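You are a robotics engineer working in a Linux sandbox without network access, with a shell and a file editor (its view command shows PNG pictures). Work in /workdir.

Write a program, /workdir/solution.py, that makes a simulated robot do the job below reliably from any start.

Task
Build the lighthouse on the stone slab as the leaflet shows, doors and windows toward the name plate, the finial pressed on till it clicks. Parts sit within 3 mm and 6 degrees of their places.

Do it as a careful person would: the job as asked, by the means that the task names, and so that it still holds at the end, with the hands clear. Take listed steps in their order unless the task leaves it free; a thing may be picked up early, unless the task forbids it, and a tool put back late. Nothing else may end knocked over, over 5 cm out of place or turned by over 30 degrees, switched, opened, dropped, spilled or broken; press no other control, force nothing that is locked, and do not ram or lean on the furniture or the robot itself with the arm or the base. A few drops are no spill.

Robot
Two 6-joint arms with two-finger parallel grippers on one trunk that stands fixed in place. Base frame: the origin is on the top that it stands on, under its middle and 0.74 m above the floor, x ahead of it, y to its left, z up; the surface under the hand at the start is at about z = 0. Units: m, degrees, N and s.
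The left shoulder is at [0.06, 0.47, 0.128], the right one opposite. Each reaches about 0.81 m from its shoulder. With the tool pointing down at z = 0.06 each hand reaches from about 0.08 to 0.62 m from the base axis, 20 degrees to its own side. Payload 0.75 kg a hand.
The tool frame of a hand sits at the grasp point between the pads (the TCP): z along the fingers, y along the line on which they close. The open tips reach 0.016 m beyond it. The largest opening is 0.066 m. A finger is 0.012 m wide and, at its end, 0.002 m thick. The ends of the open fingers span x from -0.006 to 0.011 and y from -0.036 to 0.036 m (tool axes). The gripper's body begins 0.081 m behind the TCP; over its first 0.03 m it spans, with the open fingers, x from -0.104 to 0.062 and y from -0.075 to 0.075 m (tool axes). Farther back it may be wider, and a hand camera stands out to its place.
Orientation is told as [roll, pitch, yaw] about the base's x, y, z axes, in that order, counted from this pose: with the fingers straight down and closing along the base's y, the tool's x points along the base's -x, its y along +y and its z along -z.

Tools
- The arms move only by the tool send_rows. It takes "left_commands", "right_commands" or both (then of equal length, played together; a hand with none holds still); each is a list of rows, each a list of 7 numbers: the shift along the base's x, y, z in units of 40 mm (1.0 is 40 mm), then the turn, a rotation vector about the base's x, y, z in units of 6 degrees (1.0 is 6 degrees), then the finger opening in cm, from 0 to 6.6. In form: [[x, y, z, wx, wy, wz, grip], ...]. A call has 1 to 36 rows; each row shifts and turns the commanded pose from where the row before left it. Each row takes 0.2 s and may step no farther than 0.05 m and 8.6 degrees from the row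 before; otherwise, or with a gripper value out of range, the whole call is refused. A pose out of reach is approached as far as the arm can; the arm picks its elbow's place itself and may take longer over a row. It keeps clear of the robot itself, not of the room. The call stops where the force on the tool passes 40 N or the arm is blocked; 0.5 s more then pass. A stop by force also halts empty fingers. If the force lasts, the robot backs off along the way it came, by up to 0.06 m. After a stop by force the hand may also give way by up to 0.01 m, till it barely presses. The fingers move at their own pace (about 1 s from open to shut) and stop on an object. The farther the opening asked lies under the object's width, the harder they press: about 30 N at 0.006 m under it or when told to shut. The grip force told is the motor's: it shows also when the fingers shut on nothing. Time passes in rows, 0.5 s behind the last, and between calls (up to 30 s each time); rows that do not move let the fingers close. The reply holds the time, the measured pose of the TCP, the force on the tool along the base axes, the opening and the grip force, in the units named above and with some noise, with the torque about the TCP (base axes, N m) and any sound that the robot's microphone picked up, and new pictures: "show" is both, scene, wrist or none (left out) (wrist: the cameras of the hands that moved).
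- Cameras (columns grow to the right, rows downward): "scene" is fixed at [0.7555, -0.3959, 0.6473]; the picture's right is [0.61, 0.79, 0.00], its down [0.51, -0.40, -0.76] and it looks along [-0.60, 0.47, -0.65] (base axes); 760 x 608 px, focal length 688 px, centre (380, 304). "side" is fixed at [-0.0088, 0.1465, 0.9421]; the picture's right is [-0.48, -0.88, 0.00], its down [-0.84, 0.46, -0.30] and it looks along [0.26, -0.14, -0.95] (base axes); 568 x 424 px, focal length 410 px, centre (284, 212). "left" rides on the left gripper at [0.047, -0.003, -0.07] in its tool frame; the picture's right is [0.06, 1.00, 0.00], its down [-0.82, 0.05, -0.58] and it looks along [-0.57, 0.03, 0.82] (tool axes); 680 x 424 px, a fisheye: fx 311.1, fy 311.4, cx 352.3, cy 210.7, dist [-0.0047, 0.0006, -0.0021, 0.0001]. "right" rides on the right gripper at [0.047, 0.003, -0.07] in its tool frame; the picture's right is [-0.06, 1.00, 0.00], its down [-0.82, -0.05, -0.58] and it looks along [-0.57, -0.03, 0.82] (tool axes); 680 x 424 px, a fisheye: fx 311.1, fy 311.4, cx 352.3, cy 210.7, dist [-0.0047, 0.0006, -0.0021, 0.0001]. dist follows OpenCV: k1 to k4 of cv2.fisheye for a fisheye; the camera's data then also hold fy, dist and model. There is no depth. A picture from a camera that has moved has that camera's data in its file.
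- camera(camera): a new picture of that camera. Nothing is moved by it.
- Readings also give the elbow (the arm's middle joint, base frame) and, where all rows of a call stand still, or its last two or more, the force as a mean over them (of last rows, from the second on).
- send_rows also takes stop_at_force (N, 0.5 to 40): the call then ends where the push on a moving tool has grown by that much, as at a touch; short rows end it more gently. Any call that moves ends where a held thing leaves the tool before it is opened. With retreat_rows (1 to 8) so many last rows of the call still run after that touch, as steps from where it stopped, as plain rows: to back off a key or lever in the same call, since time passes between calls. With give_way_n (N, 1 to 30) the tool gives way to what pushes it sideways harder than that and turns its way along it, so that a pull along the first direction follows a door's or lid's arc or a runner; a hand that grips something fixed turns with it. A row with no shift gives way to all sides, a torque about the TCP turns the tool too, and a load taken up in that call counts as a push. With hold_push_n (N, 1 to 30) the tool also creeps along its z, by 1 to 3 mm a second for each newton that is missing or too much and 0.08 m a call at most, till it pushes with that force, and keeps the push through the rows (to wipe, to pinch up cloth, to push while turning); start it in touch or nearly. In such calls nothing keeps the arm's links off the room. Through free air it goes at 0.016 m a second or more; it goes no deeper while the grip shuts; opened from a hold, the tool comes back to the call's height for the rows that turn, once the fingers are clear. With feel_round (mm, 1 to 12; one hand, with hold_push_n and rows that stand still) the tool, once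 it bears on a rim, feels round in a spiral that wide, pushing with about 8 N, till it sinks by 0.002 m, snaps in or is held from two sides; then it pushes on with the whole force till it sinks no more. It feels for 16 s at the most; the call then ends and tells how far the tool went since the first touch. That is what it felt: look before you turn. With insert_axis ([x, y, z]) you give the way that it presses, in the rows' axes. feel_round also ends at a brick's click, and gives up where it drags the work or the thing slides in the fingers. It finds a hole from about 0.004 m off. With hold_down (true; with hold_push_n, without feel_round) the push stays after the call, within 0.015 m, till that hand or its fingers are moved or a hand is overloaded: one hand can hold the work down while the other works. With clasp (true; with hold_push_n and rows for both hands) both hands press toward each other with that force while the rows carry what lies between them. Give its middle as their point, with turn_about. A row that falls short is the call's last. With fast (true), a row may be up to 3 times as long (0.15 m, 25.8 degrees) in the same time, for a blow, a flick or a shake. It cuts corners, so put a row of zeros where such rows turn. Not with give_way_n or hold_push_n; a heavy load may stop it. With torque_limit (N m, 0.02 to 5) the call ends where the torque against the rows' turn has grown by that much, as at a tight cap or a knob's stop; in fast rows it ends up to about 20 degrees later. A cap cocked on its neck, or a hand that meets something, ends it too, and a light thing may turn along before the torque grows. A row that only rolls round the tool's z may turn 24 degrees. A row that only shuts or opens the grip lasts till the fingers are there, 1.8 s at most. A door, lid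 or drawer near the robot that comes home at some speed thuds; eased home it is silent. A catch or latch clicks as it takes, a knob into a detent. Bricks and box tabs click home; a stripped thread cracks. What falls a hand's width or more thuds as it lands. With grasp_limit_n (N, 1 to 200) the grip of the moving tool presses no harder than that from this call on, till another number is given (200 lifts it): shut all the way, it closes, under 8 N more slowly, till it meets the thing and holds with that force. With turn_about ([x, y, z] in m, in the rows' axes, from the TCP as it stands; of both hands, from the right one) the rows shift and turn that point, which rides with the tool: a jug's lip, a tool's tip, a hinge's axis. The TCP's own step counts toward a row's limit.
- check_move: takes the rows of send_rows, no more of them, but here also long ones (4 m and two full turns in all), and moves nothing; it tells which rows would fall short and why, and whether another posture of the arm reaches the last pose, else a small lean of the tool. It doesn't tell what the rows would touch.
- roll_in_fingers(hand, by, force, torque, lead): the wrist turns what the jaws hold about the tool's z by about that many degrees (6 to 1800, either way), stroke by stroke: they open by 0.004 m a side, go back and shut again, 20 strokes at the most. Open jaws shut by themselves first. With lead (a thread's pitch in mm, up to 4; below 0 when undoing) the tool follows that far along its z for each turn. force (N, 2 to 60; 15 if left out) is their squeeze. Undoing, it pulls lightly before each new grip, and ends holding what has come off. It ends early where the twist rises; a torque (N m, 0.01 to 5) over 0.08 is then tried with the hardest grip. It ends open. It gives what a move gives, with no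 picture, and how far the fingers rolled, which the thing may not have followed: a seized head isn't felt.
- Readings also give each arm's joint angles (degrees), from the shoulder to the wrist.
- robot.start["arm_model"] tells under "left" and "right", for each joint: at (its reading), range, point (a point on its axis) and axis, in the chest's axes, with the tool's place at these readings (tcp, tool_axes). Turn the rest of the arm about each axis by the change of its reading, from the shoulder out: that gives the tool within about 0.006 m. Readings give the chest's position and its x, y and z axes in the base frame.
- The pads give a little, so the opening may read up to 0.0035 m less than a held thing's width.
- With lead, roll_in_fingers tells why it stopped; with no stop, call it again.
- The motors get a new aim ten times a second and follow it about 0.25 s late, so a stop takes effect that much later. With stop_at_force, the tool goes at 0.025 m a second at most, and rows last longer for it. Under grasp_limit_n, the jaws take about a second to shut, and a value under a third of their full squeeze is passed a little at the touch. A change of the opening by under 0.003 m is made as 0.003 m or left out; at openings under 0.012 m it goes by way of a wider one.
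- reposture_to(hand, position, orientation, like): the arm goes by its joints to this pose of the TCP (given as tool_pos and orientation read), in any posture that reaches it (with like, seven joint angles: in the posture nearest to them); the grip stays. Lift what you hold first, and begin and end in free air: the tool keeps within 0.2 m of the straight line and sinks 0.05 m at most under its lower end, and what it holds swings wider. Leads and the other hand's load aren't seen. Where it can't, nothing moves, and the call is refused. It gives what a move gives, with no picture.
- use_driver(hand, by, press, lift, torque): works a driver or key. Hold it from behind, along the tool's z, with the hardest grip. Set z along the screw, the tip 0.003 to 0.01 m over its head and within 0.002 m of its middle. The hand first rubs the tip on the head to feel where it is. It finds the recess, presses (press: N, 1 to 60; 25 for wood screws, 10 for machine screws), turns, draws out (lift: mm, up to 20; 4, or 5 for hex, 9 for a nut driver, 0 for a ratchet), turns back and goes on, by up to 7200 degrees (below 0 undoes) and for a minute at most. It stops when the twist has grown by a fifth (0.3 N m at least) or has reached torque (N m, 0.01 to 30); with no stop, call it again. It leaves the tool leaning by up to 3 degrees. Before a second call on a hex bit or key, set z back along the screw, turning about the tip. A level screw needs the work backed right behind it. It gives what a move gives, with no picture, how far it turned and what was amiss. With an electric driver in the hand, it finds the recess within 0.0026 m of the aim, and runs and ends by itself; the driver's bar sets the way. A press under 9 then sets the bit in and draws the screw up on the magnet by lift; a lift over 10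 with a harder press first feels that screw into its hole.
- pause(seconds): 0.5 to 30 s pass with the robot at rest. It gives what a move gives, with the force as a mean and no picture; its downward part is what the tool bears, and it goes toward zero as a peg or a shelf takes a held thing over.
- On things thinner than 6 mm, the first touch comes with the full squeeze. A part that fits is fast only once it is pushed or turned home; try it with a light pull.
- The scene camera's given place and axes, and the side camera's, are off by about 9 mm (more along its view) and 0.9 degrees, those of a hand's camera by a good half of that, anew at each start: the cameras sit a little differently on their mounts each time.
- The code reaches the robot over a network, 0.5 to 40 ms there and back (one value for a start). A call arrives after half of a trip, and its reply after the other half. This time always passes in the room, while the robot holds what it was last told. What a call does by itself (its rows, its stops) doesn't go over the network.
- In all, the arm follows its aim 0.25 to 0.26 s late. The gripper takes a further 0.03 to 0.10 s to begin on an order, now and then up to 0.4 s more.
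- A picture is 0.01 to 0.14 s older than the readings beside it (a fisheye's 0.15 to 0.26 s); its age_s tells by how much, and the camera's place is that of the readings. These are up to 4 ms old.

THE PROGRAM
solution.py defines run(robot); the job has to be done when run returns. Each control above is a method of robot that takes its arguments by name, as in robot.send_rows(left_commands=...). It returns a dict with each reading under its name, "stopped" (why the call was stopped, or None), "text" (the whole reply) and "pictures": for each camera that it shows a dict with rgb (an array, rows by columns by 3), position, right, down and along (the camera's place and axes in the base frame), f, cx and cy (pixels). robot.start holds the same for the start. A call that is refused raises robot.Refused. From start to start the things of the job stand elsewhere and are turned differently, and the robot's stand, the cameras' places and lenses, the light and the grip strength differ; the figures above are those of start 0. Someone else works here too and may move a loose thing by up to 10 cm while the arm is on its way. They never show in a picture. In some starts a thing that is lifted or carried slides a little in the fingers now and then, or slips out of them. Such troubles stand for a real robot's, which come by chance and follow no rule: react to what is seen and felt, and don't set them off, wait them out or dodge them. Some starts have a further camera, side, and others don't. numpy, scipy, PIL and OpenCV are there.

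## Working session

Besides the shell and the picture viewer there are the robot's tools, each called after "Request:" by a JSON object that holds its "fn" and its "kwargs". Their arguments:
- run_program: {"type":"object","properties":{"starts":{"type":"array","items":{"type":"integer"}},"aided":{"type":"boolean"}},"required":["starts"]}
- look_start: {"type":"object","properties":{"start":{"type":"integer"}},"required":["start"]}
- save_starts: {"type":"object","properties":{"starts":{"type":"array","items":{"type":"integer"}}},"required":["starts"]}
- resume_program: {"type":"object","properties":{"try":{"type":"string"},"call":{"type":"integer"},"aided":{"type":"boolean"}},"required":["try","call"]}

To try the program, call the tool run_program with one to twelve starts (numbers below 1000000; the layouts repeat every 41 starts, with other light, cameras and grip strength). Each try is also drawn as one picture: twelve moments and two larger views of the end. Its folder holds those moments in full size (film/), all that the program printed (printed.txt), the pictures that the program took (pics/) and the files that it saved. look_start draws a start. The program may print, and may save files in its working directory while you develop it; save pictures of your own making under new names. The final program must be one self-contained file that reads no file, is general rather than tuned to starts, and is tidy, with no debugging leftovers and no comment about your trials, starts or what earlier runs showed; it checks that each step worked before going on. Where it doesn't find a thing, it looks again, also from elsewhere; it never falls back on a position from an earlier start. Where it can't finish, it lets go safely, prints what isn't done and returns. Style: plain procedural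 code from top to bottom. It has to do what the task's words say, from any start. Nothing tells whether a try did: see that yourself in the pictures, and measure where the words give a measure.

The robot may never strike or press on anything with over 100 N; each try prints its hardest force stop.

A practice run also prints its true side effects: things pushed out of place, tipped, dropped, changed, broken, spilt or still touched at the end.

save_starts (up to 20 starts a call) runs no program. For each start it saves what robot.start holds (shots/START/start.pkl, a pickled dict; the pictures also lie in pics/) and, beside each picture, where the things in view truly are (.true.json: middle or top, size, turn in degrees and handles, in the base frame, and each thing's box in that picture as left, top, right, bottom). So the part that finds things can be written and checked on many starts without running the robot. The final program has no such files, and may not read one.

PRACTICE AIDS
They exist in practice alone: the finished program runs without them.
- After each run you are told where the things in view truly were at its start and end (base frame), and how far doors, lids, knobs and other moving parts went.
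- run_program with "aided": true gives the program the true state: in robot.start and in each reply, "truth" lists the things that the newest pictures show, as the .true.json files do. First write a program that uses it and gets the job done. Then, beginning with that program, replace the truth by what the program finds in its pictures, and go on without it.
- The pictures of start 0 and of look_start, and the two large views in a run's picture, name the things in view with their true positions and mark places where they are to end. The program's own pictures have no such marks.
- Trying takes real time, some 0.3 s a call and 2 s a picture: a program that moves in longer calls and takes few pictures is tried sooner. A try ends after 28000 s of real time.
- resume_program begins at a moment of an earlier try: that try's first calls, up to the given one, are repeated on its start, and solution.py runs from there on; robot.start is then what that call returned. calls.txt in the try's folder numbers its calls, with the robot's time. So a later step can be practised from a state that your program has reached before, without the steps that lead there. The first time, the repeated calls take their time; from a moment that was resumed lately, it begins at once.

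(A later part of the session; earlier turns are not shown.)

```bash
cd /workdir; cat dev/p5_arm.py dev/p6_world.py dev/p7_motion.py
```

```text
# ---------------------------------------------------------------- the arms' geometry

def about(axis, angle):
    c, s = np.cos(angle), np.sin(angle)
    return np.array({"y": [[c, 0, s], [0, 1, 0], [-s, 0, c]], "z": [[c, -s, 0], [s, c, 0], [0, 0, 1]]}[axis])


def tool_axes(azimuth, tilt):
    """Fingers that close level and lean from straight down toward azimuth, with the camera under them."""
    return about("z", azimuth) @ about("y", np.pi - tilt)


def read_tool(reply, side):
    turn = Rotation.from_euler("xyz", reply[side + "_orientation"], degrees=True).as_matrix()
    return pose(reply[side + "_tool_pos"], turn @ tool_axes(0, 0))


def make_arm(start, side):
    """An arm's links and limits from the robot's model of it, and its state at the start."""
    model = start["arm_model"][side]
    shoulder, elbow, wrist = np.array(model["point"])[[1, 3, 5]]
    upper = elbow - shoulder
    limits = np.radians(np.array(model["range"])[[0, 1, 3, 4, 5, 6]])
    crook = np.arctan2(np.hypot(*upper[:2]) * np.sign(upper[:2] @ (wrist - shoulder)[:2]), upper[2]) - model["at"][1] * DEG
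    limits[1:3] += [[crook], [-crook]]
    arm = dict(side=side, shoulder=shoulder + start["chest position"], limits=limits,
               links=np.linalg.norm([upper, wrist - elbow, model["tcp"] - wrist], axis=1),
               tool=read_tool(start, side), width=start[side + "_grip_width"], opening=WIDEST)
    arm.update(q=joints_for(arm, arm["tool"]), command=arm["tool"], T=arm["tool"], offsets=np.zeros(6), holds=None, parked=False)
    return arm


def chain(arm, q):
    """The tool's pose for joint angles q, and each joint's place and axis."""
    R, p, places, axes = np.eye(3), arm["shoulder"], [], []
    for axis, angle, length in zip("zyyzyz", q, (0, arm["links"][0], 0, arm["links"][1], 0, arm["links"][2])):
        places.append(p), axes.append(R[:, "xyz".index(axis)])
        R = R @ about(axis, angle)
        p = p + length * R[:, 2]
    return pose(p, R), np.array(places), np.array(axes)


def tool_at(arm, q):
    return chain(arm, q)[0]


def jacobian(arm, q):
    T, places, axes = chain(arm, q)
    return np.c_[np.cross(axes, T[:3, 3] - places), axes].T


def joints_for(arm, T):
    """Joint angles (elbow up, wrist bent down) for a pose of the tool; out of reach, the elbow comes out straight."""
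    upper, fore, hand = arm["links"]
    x, y, z = T[:3, 3] - hand * T[:3, 2] - arm["shoulder"]
    elbow = np.arccos(np.clip((x * x + y * y + z * z - upper ** 2 - fore ** 2) / (2 * upper * fore), -1, 1))
    lift = np.arctan2(np.hypot(x, y), z) - np.arctan2(fore * np.sin(elbow), upper + fore * np.cos(elbow))
    R = (about("z", np.arctan2(y, x)) @ about("y", lift + elbow)).T @ T[:3, :3]
    return np.array([np.arctan2(y, x), lift, elbow, np.arctan2(R[1, 2], R[0, 2]), np.arccos(np.clip(R[2, 2], -1, 1)),
                     np.arctan2(R[2, 1], -R[2, 0])])


def true_joints(arm, T):
    """The motors' angles that put the hand truly at T, by what the pictures have shown of the arm's errors."""
    return joints_for(arm, T @ inverse(arm["T"]) @ tool_at(arm, arm["q"] + arm["offsets"])) - arm["offsets"]


def true_tool(arm, q):
    return tool_at(arm, q + arm["offsets"]) @ inverse(tool_at(arm, arm["q"] + arm["offsets"])) @ arm["T"]


def joint_room(arm, q):
    """How far the joints are from their ends, from a straight elbow and from a straight wrist."""
    return min((q - arm["limits"][:, 0]).min(), (arm["limits"][:, 1] - q).min(), q[2] - 14 * DEG, q[4] - 12 * DEG)


# ---------------------------------------------------------------- what is believed about the arms and the things

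def make_world(robot):
    """One joint estimate holds both hands' true poses, the things' poses and the errors of the joints' readings."""
    arms = {side: make_arm(robot.start, side) for side in ("left", "right")}
    things = {name: dict(name=name, shape=form, T=np.eye(4), known=False, score=0, faced=False, built=False,
                         pitches=(0, 90) if name == "finial" else (0,)) for name, form in SHAPES.items()}
    movers = [*arms.values(), *things.values()]
    cov = np.eye(6 * (len(movers) + 2)) * MM ** 2
    for k, mover in enumerate(movers):
        mover["rows"] = slice(6 * k, 6 * k + 6)
    world = dict(robot=robot, arms=arms, things=things, movers=movers, cov=cov, heard="")
    for k, arm in enumerate(arms.values(), len(movers)):
        arm["joint_rows"] = slice(6 * k, 6 * k + 6)
        spreads = np.vstack([own_jacobian(arm, arm["q"]), np.eye(6)]) * JOINT_ERROR
        both = np.r_[arm["rows"], arm["joint_rows"]]
        cov[np.ix_(both, both)] = spreads @ spreads.T + np.diag([2 * MM] * 3 + [DEG] * 3 + [0] * 6) ** 2
    return world


def own_jacobian(arm, q):
    return np.kron(np.eye(2), tool_at(arm, q + arm["offsets"])[:3, :3].T) @ jacobian(arm, q + arm["offsets"])


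def believe(world, thing, T, sigma):
    """Take a thing to be at T, give or take sigma, whatever was believed before."""
    rows = thing["rows"]
    world["cov"][rows, :] = world["cov"][:, rows] = 0
    world["cov"][rows, rows] = spread(T, sigma)
    thing.update(T=T, known=True)


def attach(world, thing, base, T, sigma):
    """Take a thing to be at T in the frame of a hand or of another thing, give or take sigma."""
    carry = np.eye(len(world["cov"]))
    carry[thing["rows"]] = adjoint(T) @ carry[base["rows"]]
    world["cov"] = carry @ world["cov"] @ carry.T
    thing.update(T=base["T"] @ T, known=True)
    doubt(world, thing, sigma)


def doubt(world, thing, sigma):
    world["cov"][thing["rows"], thing["rows"]] += spread(thing["T"], sigma)


def loosen(world):
    """Allow for things having been nudged a little: the slab with what is built on it, the others each by itself."""
    slab = world["things"]["slab"]
    riders = np.zeros((len(world["cov"]), 6))
    for thing in known_things(world, [arm["holds"] for arm in world["arms"].values()]):
        if thing is slab or thing["built"]:
            riders[thing["rows"]] = adjoint(inverse(slab["T"]) @ thing["T"])
        doubt(world, thing, NUDGE * (0.12 if thing is slab or thing["built"] else 1))
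    world["cov"] += riders @ spread(slab["T"], NUDGE) @ riders.T


def known_things(world, but=()):
    left_out = [other["name"] for other in but if other is not None]
    return [thing for name, thing in world["things"].items() if thing["known"] and name not in left_out]


def is_held(world, thing):
    return any(arm["holds"] is thing for arm in world["arms"].values())


def take_readings(world, reply):
    """Carry the hands' poses, and what they hold, along with the motors' readings."""
    for side, arm in world["arms"].items():
        tool = read_tool(reply, side)
        q = joints_for(arm, tool)
        T, cov = true_tool(arm, q), world["cov"]
        riders = np.zeros((len(cov), 6))
        riders[arm["rows"]] = np.eye(6)
        if arm["holds"] is not None:
            grip = inverse(arm["T"]) @ arm["holds"]["T"]
            riders[arm["holds"]["rows"]], arm["holds"]["T"] = adjoint(grip), T @ grip
        carry = np.eye(len(cov))
        carry[:, arm["joint_rows"]] += riders @ (own_jacobian(arm, q) - own_jacobian(arm, arm["q"]))
        way = np.linalg.norm(q - arm["q"])
        world["cov"] = carry @ cov @ carry.T + riders @ np.diag(np.repeat(DRIFT, 3) ** 2 * way) @ riders.T
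        arm.update(T=T, q=q, tool=tool, width=reply[side + "_grip_width"], force=np.array(reply[side + "_contact_force"]))
        if arm["holds"] is not None and arm["width"] < 0.6 * arm["held_width"]:
            arm["holds"].update(known=False, score=0, pitches=PITCHES)
            arm["holds"] = None
    world["heard"] += str(reply.get("heard") or "")


def calibrate_camera(world, arm):
    """Find how the hand's camera sits on its mount from the open fingers in its first picture."""
    view = make_view(world["robot"].start["pictures"][arm["side"]])
    blades = dict(shape=jaws(arm["width"]), T=arm["tool"])
    mask_out(view, shape(*jaws(arm["width"] - 4 * MM, True)["solids"][2:]), arm["tool"])
    lever = adjoint(inverse(view["T"]) @ arm["tool"])
    fit(view, [blades], [], [blades], lever @ np.diag([5 * MM] * 3 + [0.4 * DEG] * 3) ** 2 @ lever.T, (30, 20, 10, 5, 3, 2))
    arm.update(mount=inverse(blades["T"]) @ view["T"], gain=1.0)


def take_view(world, arm):
    """A new picture of a hand's camera, at the pose that it is believed to have."""
    send(world, arm, [arm["command"]])
    view = make_view(world["robot"].camera(camera=arm["side"])["pictures"][arm["side"]], arm["gain"])
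    view.update(T=arm["T"] @ arm["mount"], q=arm["q"])
    mask_out(view, jaws(arm["width"], True), arm["T"])
    return view


def update(world, arm, view, chosen, reaches, matches=None):
    """Bring all beliefs in line with the chosen things' edges in a picture."""
    step, world["cov"] = fit(view, chosen, known_things(world, chosen), world["movers"], world["cov"], reaches, arm, matches)
    for each in world["arms"].values():
        each["offsets"] = each["offsets"] + step[each["joint_rows"]]


# ---------------------------------------------------------------- keeping clear of things

def surface_points(form, spacing):
    """Points along a shape's edges."""
    return np.vstack([outline(form, eye, spacing)[0] for eye in ([9.0, 0, 0], [0, 9.0, 0])[:1 + ("profile" in form["solids"][0])]])


def hand_points(width):
    """Points that stand for the gripper, in the tool's frame, and the room that each needs."""
    body = shape(box(-35, 35, -75, 75, -108, -81, "finger"), box(-12, 12, -75, 75, -108, -81, "finger"),
                 box(20, 63, -13, 13, -92, -68, "finger"), box(-104, -25, -32, 32, -140, -93, "finger"),
                 box(-28, 28, -30, 30, -230, -108, "finger"))
    points = np.vstack([surface_points(jaws(width), 4 * MM), surface_points(jaws(width, True), 12 * MM), surface_points(body, 14 * MM)])
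    return points, np.clip(1 * MM + 0.07 * (16 * MM - points[:, 2]), 0, 15 * MM)


def hand_and_load(arm):
    points, room = hand_points(arm["width"])
    if arm["holds"] is None:
        return points, room
    load = apply(inverse(arm["T"]) @ arm["holds"]["T"], surface_points(arm["holds"]["shape"], 10 * MM))
    return np.vstack([points, load]), np.r_[room, [3 * MM] * len(load)]


def clearance(points, room, obstacles):
    """The least distance of the points from the table and the obstacles, beyond the room that they need."""
    least = (points[:, 2] - room).min()
    for body in obstacles:
        local = apply(inverse(body["T"]), points)
        near = np.maximum(body["shape"]["low"] - local, local - body["shape"]["high"]).max(1) - room < min(least, 0.04)
        for solid in body["shape"]["solids"] if near.any() else ():
            p, planes = local[near], solid.get("planes", solid.get("hull"))
            if "profile" in solid:
                p = np.c_[np.hypot(*(p - solid["at"])[:, :2].T), p[:, 2]]
            least = min(least, ((p @ planes[:, :-1].T + planes[:, -1]).max(1) - room[near]).min())
    return min(least, 0.04)


def arm_clearance(arm, q, hand, obstacles):
    """The clearance of the hand's points and the forearm with the joints at q."""
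    elbow, wrist = chain(arm, q + arm["offsets"])[1][[2, 4]]
    points = np.vstack([apply(true_tool(arm, q), hand[0]), np.linspace(elbow, wrist, 10)])
    return clearance(points, np.r_[hand[1], [0.045] * 10], obstacles + [TRUNK])


def ease(arm, stations, hand, obstacles):
    """How comfortably the hand can be at these poses, up to 2; far below zero, it can't."""
    joints = [true_joints(arm, T) for T in stations]
    room = min(joint_room(arm, q) for q in joints)
    clear = np.array([arm_clearance(arm, q, hand, obstacles) if room > 0 else -1 for q in joints])
    return -9 if clear.min() < 0 else np.sqrt(min(room / (25 * DEG), 1)) + np.sqrt((clear / (10 * MM)).clip(0, 1)).mean()


# ---------------------------------------------------------------- moving

def send(world, arm, commands, **options):
    """Lead the hand through these commanded poses, in rows of a size that the robot takes. Tells whether nothing stopped it."""
    rows, short = [], False
    for T in commands:
        step = difference(T, arm["command"]) / np.repeat([0.04, 6 * DEG], 3)
        count = int(max(np.linalg.norm(step[:3]) / 1.2, np.linalg.norm(step[3:]) / 1.4)) + 1
        rows += [[*(step / count).tolist(), arm["opening"] * 100]] * count
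        arm["command"] = T
    for first in range(0, len(rows), 36):
        reply = world["robot"].send_rows(**{arm["side"] + "_commands": rows[first:first + 36]}, show="none", **options)
        take_readings(world, reply)
        short = short or "as far as the arm can" in reply["text"]
        if reply["stopped"]:
            arm["command"] = arm["tool"]
            return False
    if short:
        arm["command"] = raised(arm["tool"], SAG)
    return True


def lifted_joints(arm, T, level):
    """Joints for the hand lifted from T to this level, as far as they go, and drawn in toward the shoulder if need be."""
    inward, margin = unit((arm["shoulder"] - T[:3, 3]) * [1, 1, 0]), 6 * DEG
    for pull in np.arange(0, 0.2, 0.02):
        q = true_joints(arm, pose(pull * inward + max(0, level - T[2, 3]) * UP) @ T)
        q = q.clip(arm["limits"][:, 0] + margin, arm["limits"][:, 1] - margin)
        if joint_room(arm, q) > 0:
            return q
    return true_joints(arm, T)


def joint_path(arm, stations):
    path = []
    for a, b in zip(stations, stations[1:]):
        count = int(np.abs(b - a) @ [0.6, 0.6, 0.45, 0.2, 0.3, 0.25] / 0.04) + 1
        path += list(a + np.outer(np.arange(1, count + 1) / count, b - a))
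    return path


def travel(world, arm, goal):
    """Move the hand to a pose in free air, by the lowest way that keeps it and its load clear of everything.
    Tells whether it got there."""
    hand, obstacles, end = hand_and_load(arm), known_things(world, [arm["holds"]]), true_joints(arm, goal)
    wanted = min(22 * MM, *[arm_clearance(arm, q, hand, obstacles) - 3 * MM for q in (arm["q"], end)])
    best = None
    for level in np.arange(min(arm["T"][2, 3], goal[2, 3]), 0.42, 0.03):
        rise, fall = lifted_joints(arm, arm["T"], level), lifted_joints(arm, goal, level)
        path = joint_path(arm, [arm["q"], rise, rise, fall, fall, end])
        room = min(arm_clearance(arm, q, hand, obstacles) for q in path)
        if best is None or room > best[0] + MM:
            best = room, path
        if room >= wanted:
            break
    loosen(world)
    arm["parked"] = False
    send(world, arm, [raised(tool_at(arm, q), SAG) for q in best[1]])
    return np.linalg.norm((goal - arm["T"])[:3, 3]) < 30 * MM


def park(world, arm):
    if not arm["parked"]:
        arm["parked"] = travel(world, arm, pose((0.34, 0.9 * arm["shoulder"][1], HIGH + 0.01), tool_axes(0, 0)))


def take_turn(world, arm):
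    """Get the other arm out of this one's way."""
    for other in world["arms"].values():
        if other is not arm:
            park(world, other)


def steer(world, arm, body, error):
    """Correct the command by what the hand or its load is off; turns too small for the motors to follow are left out."""
    turn = error[3:] * (np.linalg.norm(error[3:]) > 0.6 * DEG)
    step = np.r_[error[:3] + np.cross(turn, (arm["T"] - body["T"])[:3, 3]), turn]
    shares = np.linspace(0, 1, int(np.linalg.norm(step[:3]) / (12 * MM)) + 2)[1:]
    return send(world, arm, [nudged(arm["command"], step * share) for share in shares])


def sink(world, arm, body, goal, sideways, height):
    """Bring the hand, or what it holds, down to a pose close by in ever smaller steps, correcting the command by the
    readings. It keeps from going back up, since the joints' friction throws it sideways when it does.
    Tells whether it got near."""
    slack = 0
    for _ in range(14):
        error, before = difference(goal, body["T"]), body["T"][2, 3]
        off, above = np.hypot(*error[:2]), -error[2]
        if slack > 16 * MM or (off < sideways and abs(above) < height and np.linalg.norm(error[3:]) < 1.5 * DEG):
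            break
        drop = 0.7 * above if above < -height else max(0, min(0.8 * above, above - 2 * off + sideways))
        if not steer(world, arm, body, np.r_[error[:2] * (0.7 if off < 4 * MM else 0.95), -drop, 0.8 * error[3:]]):
            return False
        slack = max(0, slack + drop - (before - body["T"][2, 3]))
    return np.linalg.norm(difference(goal, body["T"])[:3]) < sideways + height + 1.5 * MM


def lower(world, arm, part, goal, depth):
    """Let a part down to a pose in small steps, slowest just over the rim of a seat of this depth, till it is there or
    something bears it. What is left of the push is slight."""
    slack = 0
    for _ in range(30):
        error, before = difference(goal, part["T"]), part["T"][2, 3]
        gap = -error[2] - depth
        if slack > 5.5 * MM or -error[2] < 0.5 * MM:
            break
        drop = 0.4 * MM if gap > 0 and np.hypot(*error[:2]) > 0.3 * MM + 0.15 * gap else 1.5 * MM if gap > -MM else 2.5 * MM
        drop = min(drop, 0.5 * MM - error[2])
        if not steer(world, arm, part, np.r_[error[:2] * (0.6 if gap > -MM else 0.3), -drop, 0, 0, 0]):
            break
        slack = max(0, slack + drop - (before - part["T"][2, 3])) * (gap < 2 * MM)
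    if slack > 4 * MM:
        send(world, arm, [raised(arm["command"], slack - 3 * MM)])


def set_fingers(world, arm, opening, **options):
    arm["opening"] = float(np.clip(opening, 0, WIDEST))
    send(world, arm, [arm["command"]] * 2, **options)


def open_wide(world, arm):
    """Open the fingers all the way, for the camera's sake, if there is room."""
    if arm["opening"] < WIDEST and arm_clearance(arm, arm["q"], hand_points(WIDEST), known_things(world)) > 0:
        set_fingers(world, arm, WIDEST)


def camera_pose(arm, point, distance, azimuth, slant):
    """The hand's pose from which its camera sees a point, slant degrees off the plumb line."""
    R = tool_axes(azimuth, slant - 35 * DEG)
    return pose(point - R @ (arm["mount"][:3, 3] + distance * arm["mount"][:3, 2]), R)
```

```bash
cd /workdir; cat dev/p8_search.py
```

```text
# ---------------------------------------------------------------- finding things

def tones(rgb):
    """Brightness and two measures of hue, on a log scale."""
    logs = np.log(np.asarray(rgb, np.float32) + 10)
    return logs.mean(-1), logs[..., 0] - logs[..., 1], logs[..., 2] - logs[..., 1]


def paint_map(view, paint):
    """For each pixel, how well it passes for this paint in light or shade."""
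    if paint not in view:
        (light, red, blue), (full, red0, blue0) = tones(cv2.GaussianBlur(view["rgb"], (0, 0), 0.7)), tones(PALETTE[paint])
        low, high = BRIGHTNESS.get(paint, (-0.7, 0.3))
        hue = np.hypot(red - red0, blue - blue0) / (0.05 + 0.22 * np.hypot(red0, blue0))
        view[paint] = np.exp(-0.5 * hue ** 2 - 0.5 * ((light - full - (light - full).clip(low, high)) / 0.08) ** 2).astype(np.float32)
    return view[paint]


def balance_colours(arm, view):
    """Set the camera's gains so that the grey table comes out as in the palette."""
    pixels = view["rgb"][(view["free"] > 0) & (rays_of(view, pixel_grid(view))[..., 2] < -0.75)]
    grey = np.median(pixels[np.hypot(*tones(pixels)[1:]) < 0.25], axis=0)
    for _ in range(4):
        grey = np.median(pixels[np.abs(np.log((pixels + 1) / grey)).max(1) < 0.2], axis=0)
    gain = PALETTE["table"] / grey
    arm["gain"] = arm["gain"] * gain
    view.update(rgb=np.float32(view["rgb"] * gain), opponent=np.float32(view["rgb"] * gain @ OPPONENT))


def find_leaflet(world, views):
    """Place the leaflet's stand where it covers the most paper, and the least table, in these pictures."""
    leaflet, samples = world["things"]["leaflet"], []
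    for view in views:
        papery = np.tanh(8 * (paint_map(view, "paper") - paint_map(view, "table"))) - paint_map(view, "tray")
        pixels = pixel_grid(view, 10)
        pixels = pixels[in_sight(view, pixels)]
        samples.append((view["T"][:3, 3], rays_of(view, pixels), sample(cv2.blur(papery, (9, 9)), pixels)))

    def uncovered(place):
        back, stand = inverse(upright(*place[:2], 0, place[2])), leaflet["shape"]["solids"][0]
        return -sum(papery[hit_block(stand, apply(back, eye), rays @ back[:3, :3].T)[0] < 9].sum() for eye, rays, papery in samples)

    best = min((differential_evolution(uncovered, [(0, 0.8), (-0.6, 0.6), (yaw - 1, yaw + 1)], popsize=10, seed=0, polish=False, tol=0.003)
                for yaw in np.arange(0, 360, 90) * DEG), key=lambda result: result.fun)
    if -best.fun > 100:
        T = upright(*best.x[:2], 0, best.x[2])
        believe(world, leaflet, T, resting(T, 10 * MM))


def ground_under(world, xy, thing):
    """Height of the table, tray or slab that a thing would rest on at this spot."""
    for name, height in GROUNDS.items():
        base = world["things"][name]
        if base["known"] and thing["name"] in PARTS and (np.abs(apply(inverse(base["T"]), [*xy, 0])[:2]) < base["shape"]["high"][:2]).all():
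            return height
    return 0.0


def others_of(world, thing):
    """The known things that don't move along with this one."""
    return [other for other in known_things(world, [thing]) if not (other["built"] and thing["name"] == "slab")]


def blobs(world, view, thing, count):
    """Spots, not taken by other things, where a patch of the thing's colour and size stands out from the ground."""
    cell, size, others = 3.5 * MM, thing["shape"]["high"] - thing["shape"]["low"], others_of(world, thing)
    level = min(size[2] / 2, 0.02) + 3 * MM
    points = np.stack(np.meshgrid(np.arange(0, 0.75, cell), np.arange(-0.55, 0.55, cell), [level], indexing="ij"), -1)[:, :, 0]
    pixels, eye = project(view, points), view["T"][:3, 3]
    shown, seen = in_sight(view, pixels), np.zeros(points.shape[:2], np.float32)
    index = np.full(shown.shape, -2)
    index[shown] = cast(others, eye, unit(points[shown] - eye))[3]
    grounds = [-1] + [i for i, other in enumerate(others) if other["name"] in GROUNDS and thing["name"] in PARTS]
    for ground in grounds:
        values = sum(sample(paint_map(view, paint), pixels[index == ground]) for paint in KEY_PAINTS[thing["name"]].split())
        seen[index == ground] = (values - np.median(np.r_[values, 0])) * (1 if ground >= 0 else 0.7)
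    sigma = min(size[:2]) / cell / 3
    score = cv2.GaussianBlur(seen, (0, 0), sigma) - 0.7 * cv2.GaussianBlur(seen, (0, 0), 2 * sigma)
    peaks = (score == cv2.dilate(score, np.ones((int(2 * sigma) + 3,) * 2))) & (score > 0.015) & np.isin(index, grounds + [-2])
    return list(points[peaks][np.argsort(-score[peaks])][:count, :2])


def overlaps(world, body):
    """Whether a part would stand where there is another one already."""
    others = [other for other in known_things(world) if other["score"] and other["name"] not in (body["name"], *GROUNDS)]
    core = middle(body) + 2 * MM * UP
    return body["name"] in PARTS and clearance(core[None], np.zeros(1), others) < min(0.6 * body["shape"]["high"][1], core[2] - 3 * MM)


def attitudes(thing, pitch):
    """Poses over the origin in which a thing may rest: standing (pitch 0), lying (90) or upside down (180)."""
    high, R = thing["shape"]["high"], about("y", pitch * DEG)
    rest = pose((high[0] if pitch == 90 else high[2] / 2) * UP - R[:, 2] * high[2] / 2, R)
    if pitch == 90 or thing["name"] == "slab":
        turns = 360
    else:
        turns = 1 if is_round(thing) else 180
    return [upright(0, 0, 0, yaw * DEG) @ rest for yaw in range(-90, turns - 90, 15)]


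def near_pose(view, body, others, radius):
    """The shift over the table, up to radius, that best puts a body's edges on those in a coarse picture, and its merit."""
    pixel = np.linalg.norm(middle(body) - view["T"][:3, 3]) / view["focal"][0]
    factor = int(np.clip(size_of(body) / pixel / 45, 1, 8))
    coarse = shrunk(view, factor)
    edges = expected_edges(coarse, [body], others, 5.0)
    if len(edges["local"]) < 8:
        return 0, body["T"]
    steps = np.arange(-radius, radius, 2.5 * factor * pixel)
    shifts = np.stack(np.meshgrid(steps - steps.mean(), steps - steps.mean(), [0]), -1).reshape(-1, 3)
    merit = edge_merit(coarse, edges, project(coarse, apply(body["T"], edges["local"]) + shifts[:, None]), 1)[1]
    merit = merit.max(-1).sum(-1) / (len(edges["local"]) + 25)
    return merit.max(), pose(shifts[merit.argmax()]) @ body["T"]


def resting(T, sideways):
    """How uncertain the pose of a thing that rests on level ground is."""
    return [sideways, sideways, 0.3 * MM, *[0.2 * DEG if abs(T[2, 2]) > 0.9 else 3 * DEG] * 2, 15 * DEG]


def share_in_sight(view, body):
    return in_sight(view, project(view, apply(body["T"], surface_points(body["shape"], size_of(body) / 5)))).mean()


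def plainness(view, body):
    """How fully and how large the picture shows a fitted body, from 0 to 1. Glass shows only from near and from the side."""
    ray = middle(body) - view["T"][:3, 3]
    pixels, slant = view["focal"][0] * size_of(body) / np.linalg.norm(ray), np.linalg.norm(np.cross(unit(ray), body["T"][:3, 2]))
    large = min(1, pixels / 55, slant / 0.4) ** 3 if body["name"] == "lantern" else min(1, pixels / 30)
    return large * min(1, body["edges"] / 60) * min(1, share_in_sight(view, body) / 0.7)


def match_from(world, arm, view, thing, T, sigma):
    """A body like the thing, fitted to the picture from a guess at its pose, with a score for how convincing that is."""
    body, lever = dict(thing, T=T, rest=T), adjoint(inverse(arm["T"]) @ T)
    cov = spread(T, sigma) + lever @ world["cov"][arm["rows"], arm["rows"]] @ lever.T * (sigma[0] > 5 * MM and thing["name"] in GROUNDS)
    scale = view["focal"][0] / np.linalg.norm(middle(body) - view["T"][:3, 3])
    reaches = [reach for reach in (24, 16, 12, 8, 4) if reach < scale * min(size_of(body) / 8, 3 * sigma[0])]
    fit(view, [body], others_of(world, thing), [body], cov, reaches + [3, 2, 2])
    body["score"] = body["support"] * plainness(view, body)
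    return body


def best_of(matches):
    return max([*matches, dict(score=0)], key=lambda match: match["score"])


def best_match(world, arm, view, thing):
    """The most convincing sight of a thing anywhere on the table in this picture."""
    others, spots, matches = others_of(world, thing), blobs(world, view, thing, 4), []
    for pitch in thing["pitches"]:
        guesses = [near_pose(view, dict(thing, T=pose((*spot, ground_under(world, spot, thing))) @ way), others, 0.25 * size_of(thing))
                   for spot in spots for way in attitudes(thing, pitch)]
        guesses = [T for _, T in sorted(guesses, key=lambda guess: -guess[0])[:16] if not overlaps(world, dict(thing, T=T))]
        matches += [match_from(world, arm, view, thing, T, resting(T, 20 * MM)) for T in guesses[:4]]
    return best_of(matches)


def adopt(world, arm, view, thing, match):
    """Take a match as the thing's new place. The slab takes along what is built on it."""
    riders = [(part, inverse(thing["T"]) @ part["T"]) for part in known_things(world) if part["built"] and thing["name"] == "slab"]
    turn = about("z", yaw_of(match["T"] @ inverse(match["rest"])))
    believe(world, thing, pose((*match["T"][:2, 3], match["rest"][2, 3]), turn @ match["rest"][:3, :3]), resting(match["rest"], 0.1))
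    thing.update(score=match["score"], faced=False)
    update(world, arm, view, [thing], (100, 3, 2), match["matches"])
    for part, T in riders:
        attach(world, part, thing, T, NUDGE / 2)


def blur_of(world, arm, view, thing):
    """By how many pixels a thing may lie off its expected place in the picture."""
    link = np.zeros((6, len(world["cov"])))
    link[:, thing["rows"]], link[:, arm["rows"]] = np.eye(6), -adjoint(inverse(arm["T"]) @ thing["T"])
    ray = (middle(thing) - view["T"][:3, 3]) @ thing["T"][:3, :3]
    across = np.cross(unit(ray), link[:3].T).T
    return np.sqrt(np.trace(across @ world["cov"] @ across.T)) / np.linalg.norm(ray) * view["focal"][0]


def track(world, arm, view):
    """Fit all known things that the picture shows. One that should be in plain sight but isn't there loses its score."""
    for thing in world["things"].values():
        thing.update(edges=0, support=0)
    chosen = [thing for thing in known_things(world) if thing["name"] != "leaflet" and share_in_sight(view, thing) > 0.15]
    saved = [mover["T"] for mover in world["movers"]], [each["offsets"] for each in world["arms"].values()], world["cov"]
    while chosen:
        reach = 4 + 3 * max(blur_of(world, arm, view, thing) for thing in chosen)
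        update(world, arm, view, chosen, [r for r in (48, 32, 20, 12, 7) if r < 1.4 * reach] + [4, 2])
        failed = [thing for thing in chosen if thing["support"] < ENOUGH and thing["edges"]]
        if not failed:
            break
        for thing in failed:
            thing["score"] *= plainness(view, thing) < 0.7
        chosen = [thing for thing in chosen if thing["support"] >= ENOUGH]
        for mover, T in zip(world["movers"], saved[0]):
            mover["T"] = T
        for each, offsets in zip(world["arms"].values(), saved[1]):
            each["offsets"] = offsets
        world["cov"], view["T"] = saved[2], arm["T"] @ arm["mount"]
    for thing in chosen:
        if plainness(view, thing) > 0.7:
            thing["score"] = max(thing["score"], thing["support"] * plainness(view, thing))


def search(world, arm, view, names, wanted=None):
    """Look in a picture for those of these things that aren't surely found, and for a better fit of the wanted one."""
    for thing in map(world["things"].get, names):
        if not thing["built"] and not is_held(world, thing) and (thing["score"] < SURE or thing is wanted):
            match = best_match(world, arm, view, thing)
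            rival = thing["support"] * plainness(view, thing) if thing is wanted else thing["score"]
            if match["score"] > max(FOUND.get(thing["name"], 0.33), 1.15 * rival):
                adopt(world, arm, view, thing, match)


def find_pane(world, arm, view, part):
    """If the picture shows a standing part's door or windows, turn its believed pose so that they lie there."""
    panes = [solid["edges"].reshape(-1, 3) for solid in part["shape"]["solids"] if "edges" in solid and PAINTS[solid["paint"]] == "blue"]
    local = np.array([(x, pane[:, 1].min() + MM, z) for pane in panes for x in np.linspace(pane[:, 0].min(), pane[:, 0].max(), 8)[1:-1]
                      for z in np.linspace(pane[:, 2].min(), pane[:, 2].max(), 6)[1:-1]])
    poses = np.array([part["T"] @ upright(0, 0, 0, yaw * DEG) for yaw in range(0, 360, 3 if is_round(part) else 180)])
    points, eye = np.array([apply(T, local) for T in poses]), view["T"][:3, 3]
    pixels, rays = project(view, points), unit(points - eye)
    depth = cast(known_things(world), eye, rays.reshape(-1, 3))[0].reshape(points.shape[:2])
    shown = in_sight(view, pixels) & (depth > np.linalg.norm(points - eye, axis=-1) - 8 * MM) & ((rays * poses[:, None, :3, 1]).sum(-1) > 0.25)
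    _, red, blue = tones(sample(view["rgb"], pixels))
    evidence = (shown * (blue - red).clip(0, 0.4)).mean(1)
    if evidence.max() > 0.15:
        attach(world, part, part, inverse(part["T"]) @ poses[evidence.argmax()], [0, 0, 0, 0, 0, 4 * DEG])
        update(world, arm, view, [part], (4, 3, 2))
        part["faced"] = True


def check_load(world, arm, view):
    """Refit what the hand holds from several guesses, in case it has slid or swung in the fingers."""
    part, pads, loose = arm["holds"], arm["T"] @ pose(PAD), [3 * MM] * 3 + [6 * DEG] * 2 + [2 * DEG]
    kept = match_from(world, arm, view, part, part["T"], [0.7 * MM] * 3 + [DEG] * 3)
    guesses = [raised(pads @ pose(R=about("y", swing * DEG)) @ inverse(pads) @ part["T"], -drop * MM)
               for drop, swing in ((0, 0), (7, 0), (2, 14), (2, -14))]
    slid = best_of(match_from(world, arm, view, part, T, loose) for T in guesses)
    if slid["score"] > max(1.3 * kept["score"], ENOUGH):
        attach(world, part, arm, inverse(arm["T"]) @ slid["T"], loose)


def study(world, arm, view, wanted=None):
    """Learn all that a picture tells about the hand and the things."""
    if arm["holds"] is not None:
        check_load(world, arm, view)
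    track(world, arm, view)
    search(world, arm, view, [*GROUNDS, *SEARCH_ORDER], wanted)
    for part in known_things(world):
        if has_front(part) and part["score"] and part["T"][2, 2] > 0.9 and not part["faced"]:
            find_pane(world, arm, view, part)


def look(world, arm, wanted=None):
    study(world, arm, take_view(world, arm), wanted)


def look_at(world, point, azimuth, distance, slant):
    """Have whichever hand can do it most easily look at a point, in about this direction."""
    (points, room), obstacles, options = hand_points(WIDEST), known_things(world), []
    for arm in world["arms"].values():
        for turn in (0, -20, 20, -40, 40):
            for lean in (0, -15, 15):
                T = camera_pose(arm, point, distance, azimuth + turn * DEG, slant + lean * DEG)
                merit = ease(arm, [T], (points, room + 15 * MM), obstacles) - (abs(turn) + abs(lean)) / 70 - 0.4 * arm["parked"]
                options.append((merit, arm, T))
    merit, arm, T = max(options, key=lambda option: option[0])
    if merit > -5:
        take_turn(world, arm)
        travel(world, arm, T)
        open_wide(world, arm)
        look(world, arm)


def find(world, thing, everywhere=True):
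    """Look for a thing where it was and where the others are, from three sides. If that fails, distrust all that is believed
    of the loose parts and look all over the table, for the thing in any attitude. Tells whether it was found."""
    near = [each["T"][:3, 3] * [1, 1, 0] for each in (thing, *map(world["things"].get, list(GROUNDS)[::-1])) if each["T"][:3, 3].any()]
    far = [np.array([x, y, 0]) for y in (-0.1, 0.1, -0.35, 0.35) for x in (0.2, 0.5)]
    for spots, azimuths in ((near, (0, -120, 120)), (near + far, (60, -60, 180)))[:1 + everywhere]:
        if spots is not near and not thing["score"] and thing["name"] in PARTS:
            thing["pitches"] = PITCHES
            for part in map(world["things"].get, PARTS):
                if not part["built"]:
                    part.update(known=False, score=0)
        for azimuth in azimuths:
            for spot in spots:
                if not thing["score"]:
                    look_at(world, spot, azimuth * DEG, 0.28 if thing["name"] in PARTS else 0.36, 35 * DEG)
    return thing["score"] > 0


def find_front(world, part):
    """Look round a standing part till its door or window has been seen."""
    for turn in (90, -90, 0, 180):
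        if has_front(part) and part["score"] and part["T"][2, 2] > 0.9 and not part["faced"]:
            look_at(world, middle(part), yaw_of(part["T"]) + turn * DEG, 0.2, 50 * DEG)


def survey(world):
    """Get to know the hands' errors and the table, first from high above and then tray by tray."""
    arms, things, views = list(world["arms"].values()), world["things"], []
    for arm in arms:
        calibrate_camera(world, arm)
        send(world, arm, [raised(arm["command"], HIGH - arm["T"][2, 3])])
    for arm in arms:
        views.append((arm, take_view(world, arm)))
        balance_colours(*views[-1])
    for arm in arms:
        side = np.sign(arm["shoulder"][1])
        travel(world, arm, camera_pose(arm, np.array([0.34, 0.17 * side, 0]), 0.4, 90 * DEG * side, 0))
    for arm in arms:
        view = take_view(world, arm)
        views.append((arm, view))
        balance_colours(arm, view)
        if things["slab"]["known"] and (match := best_match(world, arm, view, things["slab"]))["score"] > 0.3:
            update(world, arm, view, [things["slab"]], (100, 3, 2), match["matches"])
        track(world, arm, view)
        search(world, arm, view, GROUNDS)
    for arm, view in views:
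        view["T"] = true_tool(arm, view["q"]) @ arm["mount"]
    find_leaflet(world, [view for _, view in views])
    for arm, view in views[2:]:
        view["T"] = arm["T"] @ arm["mount"]
        study(world, arm, view)
    for tray in (things["tray"], things["other tray"]):
        if tray["known"]:
            look_at(world, tray["T"][:3, 3], 0, 0.28, 35 * DEG)
```

```bash
cd /workdir; cat dev/p9_task.py
```

```text
# ---------------------------------------------------------------- planning a part's way

def step_of(base, spot, level, depth, grip, turns=0, clear=None):
    return dict(base=base, seat=pose(np.array([*spot, level]) * MM), depth=depth * MM, grip=grip * MM, turns=turns,
                clear=(clear or depth) * MM)


# What each part stands on, where and how high, how deep it fits, how high it is gripped, and in how many turns it looks right.
STEPS = {
    "cottage": step_of("slab", SQUARE_PAD, 24, 7.4, 21, turns=1),
    "roof": step_of("cottage", (0, 0), 24.2, 7.8, 18, turns=2),
    "life ring": step_of("slab", BOLLARD, 24, 22, 12),
    "door drum": step_of("slab", ROUND_PAD, 24, 7.4, 25, turns=1),
    "wide red drum": step_of("door drum", (0, 0), 36.2, 7.8, 25),
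    "window drum": step_of("wide red drum", (0, 0), 36.2, 7.8, 25, turns=1),
    "narrow red drum": step_of("window drum", (0, 0), 36.2, 7.8, 25),
    "gallery": step_of("narrow red drum", (0, 0), 36.2, 7.8, 13),
    "lamp": step_of("gallery", (0, 0), 12.7, 8.1, 20),
    "lantern": step_of("gallery", (0, 0), 12.7, 8.1, 25, clear=27),
    "dome": step_of("lantern", (0, 0), 28.4, 7.1, 14),
    "finial": step_of("dome", (0, 0), 26.6, 6.5, 12),
}


def base_of(world, part):
    return world["things"][STEPS[part["name"]]["base"]]


def seat_of(world, part, yaw):
    """The pose that a part is to have, turned as near to this yaw as it may be."""
    step, base = STEPS[part["name"]], base_of(world, part)
    if step["turns"]:
        front = yaw_of((base if step["turns"] == 2 else world["things"]["slab"])["T"])
        yaw = yaw + wrap(front - yaw, 2 * np.pi / step["turns"])
    return upright(*apply(base["T"], step["seat"][:3, 3]), yaw)


def misfit(world, part):
    """The step that would take a part to its seat."""
    return difference(seat_of(world, part, yaw_of(part["T"])), part["T"])


def is_seated(world, part):
    error = misfit(world, part)
    return np.hypot(*error[:2]) < 2.5 * MM and abs(error[2]) < 2.5 * MM and np.hypot(*error[3:5]) < 4 * DEG and abs(error[5]) < 4 * DEG


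def seats_for(world, part):
    return [seat_of(world, part, yaw) for yaw in np.linspace(0, 2 * np.pi, STEPS[part["name"]]["turns"] or 24, endpoint=False)]


def rests_for(world, part, pitch):
    """For a few free spots on the trays and the slab, freest first, the poses in which a part may stand or lie there."""
    cell, spots = 4 * MM, []
    grid = np.stack(np.meshgrid(*[np.arange(-30, 31) * cell] * 2, [0]), -1).reshape(-1, 3)
    for ground in (thing for thing in known_things(world) if thing["name"] in GROUNDS):
        points, eye = apply(ground["T"], grid) * [1, 1, 0] + GROUNDS[ground["name"]] * UP, ground["T"][:3, 3] + 5 * UP
        bare = np.abs(cast(known_things(world, [part]), eye, unit(points - eye))[0] - np.linalg.norm(points - eye, axis=1)) < MM
        room = cv2.distanceTransform(np.uint8(bare).reshape(61, 61), cv2.DIST_L2, 5).ravel() * cell
        for _ in range(3):
            spots += [(room.max(), points[room.argmax()])] * bool(room.max() > 0.4 * size_of(part) + cell)
            room = room * (np.linalg.norm(points - points[room.argmax()], axis=1) > 60 * MM)
    ways = attitudes(part, 90) if pitch else [upright(0, 0, 0, yaw * DEG) for yaw in range(0, 360, 30)]
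    return [[pose(spot) @ way for way in ways] for _, spot in sorted(spots, key=lambda spot: -spot[0])]


def backed_off(T):
    return raised(T @ pose(-30 * MM * UP), 20 * MM)


def grips_for(part, shifts):
    """Ways to take a part as it rests, with the fingertips off the ground and the pads shifted along their width by each of
    these distances: the tool's pose and the width between the pads."""
    R, points = part["T"][:3, :3], apply(part["T"], surface_points(part["shape"], 3 * MM))
    level, centre = R[:, np.abs(R[2, :2]).argmin()], apply(part["T"], STEPS[part["name"]]["grip"] * UP)
    tips = surface_points(jaws(0), 2 * MM)
    for tilt in range(0, 51, 10) if R[2, 2] > 0.9 else range(-45, 46, 5):
        for turn in range(0, 360, 15 if is_round(part) and abs(R[2, 2]) > 0.9 else 90):
            axes = tool_axes(np.arctan2(level[1], level[0]) + turn * DEG, tilt * DEG)
            across = (points - centre) @ axes[:, 1]
            for shift in shifts if np.ptp(across) < WIDEST - 5 * MM else ():
                T = pose(centre + axes @ ([shift, (across.max() + across.min()) / 2, 0] - PAD), axes)
                yield raised(T, max(0, points[:, 2].min() + 2 * MM - apply(T, tips)[:, 2].min())), np.ptp(across)


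def comfort(arm, T, height, hand, obstacles, lean, weight):
    """How well the hand gets down to a pose from this height and away again; it is best with the fingers at this lean."""
    tilt = np.arctan2(-T[2, 0], -T[2, 2])
    if abs(tilt) > 70 * DEG:
        return -9
    return ease(arm, [T, raised(T, 8 * MM), raised(T, height), backed_off(T)], hand, obstacles) + 1 - weight * abs(tilt - lean)


def best_goal(arm, part, grip, goals, hand, obstacles, tried):
    """The best of these poses to bring a part to with this grip, and its merit. tried keeps what has been worked out."""
    options = [(-9, None)]
    for goal in goals:
        T = goal @ grip
        key = goal[:3, 3].round(3).tobytes(), np.round(12 * T[:3, :3]).astype(int).tobytes()
        if key not in tried:
            tried[key] = comfort(arm, T, STEPS[part["name"]]["clear"] + 15 * MM, hand, obstacles, LEAN, 0.7)
        options.append((tried[key] - 0.02 * abs(yaw_of(goal @ inverse(part["T"]))), goal))
    return max(options, key=lambda option: option[0])


def plan_for(world, part, goals, tight=False):
    """The best hand and grip to take a part with, and the best of these poses to bring it to. None if there is no way.
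    In a tight spot the fingers open less and may graze what is beside the part."""
    obstacles, options, best = known_things(world, [part]), [], dict(merit=0)
    for T, width in grips_for(part, (-3 * MM, 0, 3 * MM) if tight else (0,)):
        opening = min(WIDEST, width + (5 if tight else 10) * MM)
        points, room = hand_points(opening)
        hand = points, room - 2 * MM * tight
        options += [(comfort(arm, T, 22 * MM, hand, obstacles, LEAN, 0.35 * (not tight)), arm, T, width, opening, hand)
                    for arm in world["arms"].values()]
    tried = {side: {} for side in world["arms"]}
    for pick, arm, T, width, opening, hand in sorted(options, key=lambda option: -option[0]):
        if pick < max(0, best["merit"] - 3):
            break
        grip = inverse(part["T"]) @ T
        place, goal = best_goal(arm, part, grip, goals, hand, obstacles, tried[arm["side"]])
        if place > 0 and pick + place > best["merit"]:
            best = dict(merit=pick + place, arm=arm, grip=grip, width=width, opening=opening, goal=goal)
    return best if best["merit"] else None


def detour_for(world, part):
    """A plan to put a part down on a tray where a hand can take it on to its seat, or at least stand it up next."""
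    for tight in (False, True):
        for pitch in (0, 90):
            for rests in rests_for(world, part, pitch):
                plan = plan_for(world, part, rests, tight)
                if plan and plan_for(world, dict(part, T=plan["goal"]), seats_for(world, part)):
                    return plan
    return plan_for(world, part, sum(rests_for(world, part, 90)[:3], []), True)


# ---------------------------------------------------------------- taking and placing

def withdraw(world, arm):
    """Open the fingers and draw them back from what they were round."""
    arm["holds"] = None
    set_fingers(world, arm, max(arm["opening"], arm["width"] + 10 * MM))
    away = difference(backed_off(arm["T"]), arm["T"])
    send(world, arm, [nudged(arm["command"], away * share) for share in (0.2, 0.5, 1)])
    open_wide(world, arm)
    loosen(world)


def close_on(world, part, plan):
    """Bring the fingers round a part, looking twice on the way, and shut them. Tells whether they hold it."""
    arm, grip, planned = plan["arm"], plan["grip"], part["T"]
    take_turn(world, arm)
    if ease(arm, [backed_off(planned @ grip)], hand_points(arm["width"]), known_things(world)) < 0:
        set_fingers(world, arm, plan["opening"])
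    arrived = travel(world, arm, backed_off(planned @ grip))
    look(world, arm, part)
    moved = difference(part["T"], planned)
    if not arrived or not part["score"] or np.linalg.norm(moved[:3]) > 15 * MM or np.linalg.norm(moved[3:]) > 12 * DEG:
        return False
    set_fingers(world, arm, plan["opening"])
    sink(world, arm, arm, raised(part["T"] @ grip, 22 * MM), 2 * MM, 4 * MM)
    look(world, arm)
    if part["score"] and sink(world, arm, arm, part["T"] @ grip, 0.8 * MM, 1 * MM):
        set_fingers(world, arm, 0, grasp_limit_n=SQUEEZE)
        if -6.5 * MM < arm["width"] - plan["width"] < 3 * MM:
            held, centre = inverse(arm["T"]) @ part["T"], STEPS[part["name"]]["grip"] * UP
            held[1, 3] += (apply(inverse(grip), centre) - apply(held, centre))[1]
            attach(world, part, arm, held, [1 * MM] * 3 + [2 * DEG] * 2 + [DEG])
            arm.update(holds=part, held_width=arm["width"])
            return True
        arm["opening"] = plan["opening"]
    withdraw(world, arm)
    doubt(world, part, resting(part["T"], 4 * MM))
    look(world, arm, part)
    return False


def lift(world, arm, height):
    """Raise what the hand holds, slowly at first."""
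    send(world, arm, [raised(arm["command"], height * share) for share in (0.2, 0.5, 1)])
    loosen(world)


def seat_in_view(world, part):
    """Whether the last picture showed the slab and what is built on it as believed, with the part's seat under the part."""
    work = [thing for thing in known_things(world) if thing["built"] or thing["name"] == "slab"]
    return (sum((thing["support"] - ENOUGH) * thing["edges"] for thing in work) > 0 and base_of(world, part)["score"]
            and np.linalg.norm(misfit(world, part)[:2]) < 20 * MM)


def fit_in(world, arm, part, yaw):
    """Carry the held part over its seat and let it down onto it, trying a little to the sides if it lands on the rim."""
    step = STEPS[part["name"]]
    if not travel(world, arm, raised(seat_of(world, part, yaw), step["clear"] + 22 * MM) @ inverse(part["T"]) @ arm["T"]):
        return False
    for attempt, aside in enumerate(np.array([(0, 0, 0), (0, 0, 0), (1, 0, 0), (-1, 0, 0), (0, 1, 0), (0, -1, 0)]) * 0.9 * MM):
        doubt(world, part, [1.5 * MM] * 3 + [2 * DEG] * 2 + [0])
        look(world, arm)
        heights = [step["clear"] + 3 * MM] * (step["clear"] > step["depth"] and not attempt) + [step["depth"] + 7 * MM]
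        for height in heights:
            if arm["holds"] is None or not seat_in_view(world, part):
                return False
            sink(world, arm, part, raised(seat_of(world, part, yaw_of(part["T"])), height), 0.8 * MM, 2 * MM)
        doubt(world, part, [0.3 * MM] * 3 + [0.5 * DEG] * 2 + [0])
        look(world, arm)
        if arm["holds"] is None:
            return False
        error = misfit(world, part)
        if np.hypot(*error[:2]) < 3 * MM and -error[2] > step["depth"] + MM and np.linalg.norm(error[3:]) < 3.5 * DEG:
            goal = pose(about("z", np.arctan2(-arm["T"][0, 1], arm["T"][1, 1])) @ aside) @ seat_of(world, part, yaw_of(part["T"]))
            lower(world, arm, part, goal, step["depth"])
            doubt(world, part, [0.7 * MM] * 3 + [3 * DEG] * 2 + [0])
            loosen(world)
            look(world, arm)
            if -misfit(world, part)[2] < step["depth"] - 3.5 * MM:
                return True
        lift(world, arm, 24 * MM)
    return False


def see_on_seat(world, arm, part):
    """Look whether a part that the hand has left is on its seat, askew over it, or gone."""
    view, left_at = take_view(world, arm), part["T"]
    part["known"] = False
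    track(world, arm, view)
    seat = seat_of(world, part, yaw_of(left_at))
    seat = upright(*seat[:3, 3], yaw_of(left_at))
    seated = match_from(world, arm, view, part, seat, [0.7 * MM] * 2 + [0.5 * MM] + [0.5 * DEG] * 2 + [2 * DEG])
    free = best_of(match_from(world, arm, view, part, T, [2 * MM] * 3 + [4 * DEG] * 2 + [2 * DEG]) for T in (raised(seat, 4 * MM), left_at))
    if seated["score"] > max(0.72 * free["score"], ENOUGH):
        base = base_of(world, part)
        T = upright(*(seated["T"][:2, 3] + seat[:2, 3]) / 2, seat[2, 3], yaw_of(seated["T"]))
        attach(world, part, base, inverse(base["T"]) @ T, [0.5 * MM] * 2 + [0.2 * MM] + [0.1 * DEG] * 2 + [2 * DEG])
        part.update(score=1, faced=False)
    elif free["score"] > FOUND.get(part["name"], 0.25):
        believe(world, part, free["T"], [3 * MM] * 3 + [5 * DEG] * 3)
        part.update(score=1)
    else:
        part.update(score=0, pitches=PITCHES)
    study(world, arm, view)


def set_down(world, arm, part, goal):
    """Put the held part down on level ground and see where it has come to rest."""
    for height in (45 * MM, 35 * MM):
        if travel(world, arm, raised(goal, height) @ inverse(part["T"]) @ arm["T"]):
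            break
    look(world, arm)
    if arm["holds"] is not None:
        sink(world, arm, part, raised(goal, 5 * MM), 3 * MM, 2 * MM)
        lower(world, arm, part, goal, 4 * MM)
        believe(world, part, goal, resting(goal, 4 * MM))
    withdraw(world, arm)
    look(world, arm, part)


def carry(world, part):
    """One go at bringing a part to its seat. Where no hand can do that, or it doesn't go in, the part is put on a tray for
    the next go. Tells whether there was any way to take it."""
    direct = plan_for(world, part, seats_for(world, part))
    plan = direct or detour_for(world, part)
    if plan is None:
        return False
    arm, origin = plan["arm"], part["T"]
    if close_on(world, part, plan):
        lift(world, arm, 40 * MM)
        look(world, arm)
        if direct and arm["holds"] is not None and fit_in(world, arm, part, yaw_of(plan["goal"])):
            withdraw(world, arm)
            see_on_seat(world, arm, part)
        elif arm["holds"] is not None:
            rests = sum(rests_for(world, part, 0), [origin] * bool(origin[2, 3] < 0.035))
            merit, rest = best_goal(arm, part, inverse(part["T"]) @ arm["T"], rests, hand_points(arm["width"]), known_things(world, [part]), {})
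            set_down(world, arm, part, plan["goal"] if not direct else rest if merit > 0 else origin)
        else:
            lift(world, arm, 30 * MM)
            open_wide(world, arm)
            see_on_seat(world, arm, part)
    return True


def has_clicked(world):
    """Whether a push fit was last heard snapping in rather than popping out."""
    return world["heard"].rfind("snap") > world["heard"].rfind("pop")


def tips_on(part, axes):
    """The hand's pose, with these axes, that has the fingertips on top of a standing part."""
    return pose(apply(part["T"], part["shape"]["high"] * UP) - axes @ TIP, axes)


def press_home(world, part):
    """Set the nearly shut fingertips on the seated finial and push it straight down till it clicks. The command leads the
    hand by what the joints give under that push, and comes back the same way. Tells whether any hand can get there."""
    hand, obstacles = hand_points(WIDEST), known_things(world, [part])
    ways = [tool_axes(azimuth * DEG, tilt * DEG) for azimuth in range(0, 360, 15) for tilt in (0, 5, 10, 15)]
    merit, arm, axes = max(((comfort(arm, tips_on(part, axes), 22 * MM, hand, obstacles, 0, 2), arm, axes)
                            for arm in world["arms"].values() for axes in ways), key=lambda option: option[0])
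    if merit < 0:
        return False
    take_turn(world, arm)
    arrived = travel(world, arm, raised(tips_on(part, axes), 30 * MM))
    look(world, arm)
    if not arrived or not part["score"] or np.linalg.norm(difference(tips_on(part, axes), arm["T"])[:2]) > 20 * MM:
        return True
    sink(world, arm, arm, raised(tips_on(part, axes), 11 * MM), 1.5 * MM, 2 * MM)
    look(world, arm)
    set_fingers(world, arm, 5 * MM)
    if part["score"] and sink(world, arm, arm, raised(tips_on(part, axes), 2.5 * MM), 0.8 * MM, 1.5 * MM):
        J, goal, way = jacobian(arm, arm["q"]), tips_on(part, axes), [arm["command"]]
        give = J @ J[2] / (J[2] @ J[2])
        while 0 < len(way) < 32 and arm["force"][2] < 34 and arm["T"][2, 3] > goal[2, 3] - 5 * MM and not has_clicked(world):
            step = difference(goal, arm["T"]) * [0.25, 0.25, 0, 0.3, 0.3, 0.3] - 2.5 * MM * give
            way = way + [arm["command"]] if send(world, arm, [nudged(arm["command"], step)]) else []
        send(world, arm, way[::-3] + (way[:1] or [arm["command"]]))
    lift(world, arm, 30 * MM)
    open_wide(world, arm)
    see_on_seat(world, arm, part)
    return True


# ---------------------------------------------------------------- the job

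def work_on(world, part):
    """Take the next step toward a part being seen to sit right. Tells whether there was one."""
    base = base_of(world, part)
    if base["built"] and not base["score"]:
        base["built"] = False
        return True
    if not (find(world, world["things"]["slab"]) and find(world, part)):
        return False
    find_front(world, part)
    if not part["score"]:
        return True
    if not is_seated(world, part):
        return carry(world, part)
    if part["name"] == "finial" and not has_clicked(world):
        return press_home(world, part)
    part["built"] = True
    return True


def build(world, parts):
    """Work on the first part that isn't built, till all are or one has had too many goes. Tells whether all are."""
    goes = dict.fromkeys(PARTS, 0)
    while part := next((part for part in parts if not part["built"]), None):
        goes[part["name"]] += 1
        if goes[part["name"]] > 10 or not work_on(world, part):
            return False
    return True


def inspect(world, parts):
    """Look at the finished work from two or three sides. A part that isn't seen on its seat counts as not built.
    Tells whether all are built."""
    slab = world["things"]["slab"]
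    for part in parts:
        part["score"] = 1
    for turn in (50, 130, -90):
        if turn > 0 or not all(part["score"] for part in parts):
            look_at(world, slab["T"][:3, 3] + 0.1 * UP, yaw_of(slab["T"]) + turn * DEG, 0.3, 55 * DEG)
    for part in parts:
        part["built"] = bool(part["score"]) and is_seated(world, part)
    return all(part["built"] for part in parts)


def run(robot):
    world = make_world(robot)
    parts = [world["things"][name] for name in PARTS]
    try:
        survey(world)
        for name in SEARCH_ORDER:
            find(world, world["things"][name], everywhere=False)
        for _ in range(2):
            if not build(world, parts) or inspect(world, parts):
                break
    except robot.Refused as refusal:
        print("The robot refused a move:", refusal)
    for arm in world["arms"].values():
        park(world, arm)
    undone = [part["name"] for part in parts if not part["built"]]
    print("Not done: " + ", ".join(undone) if undone else "The lighthouse is built and the finial has clicked.")
```

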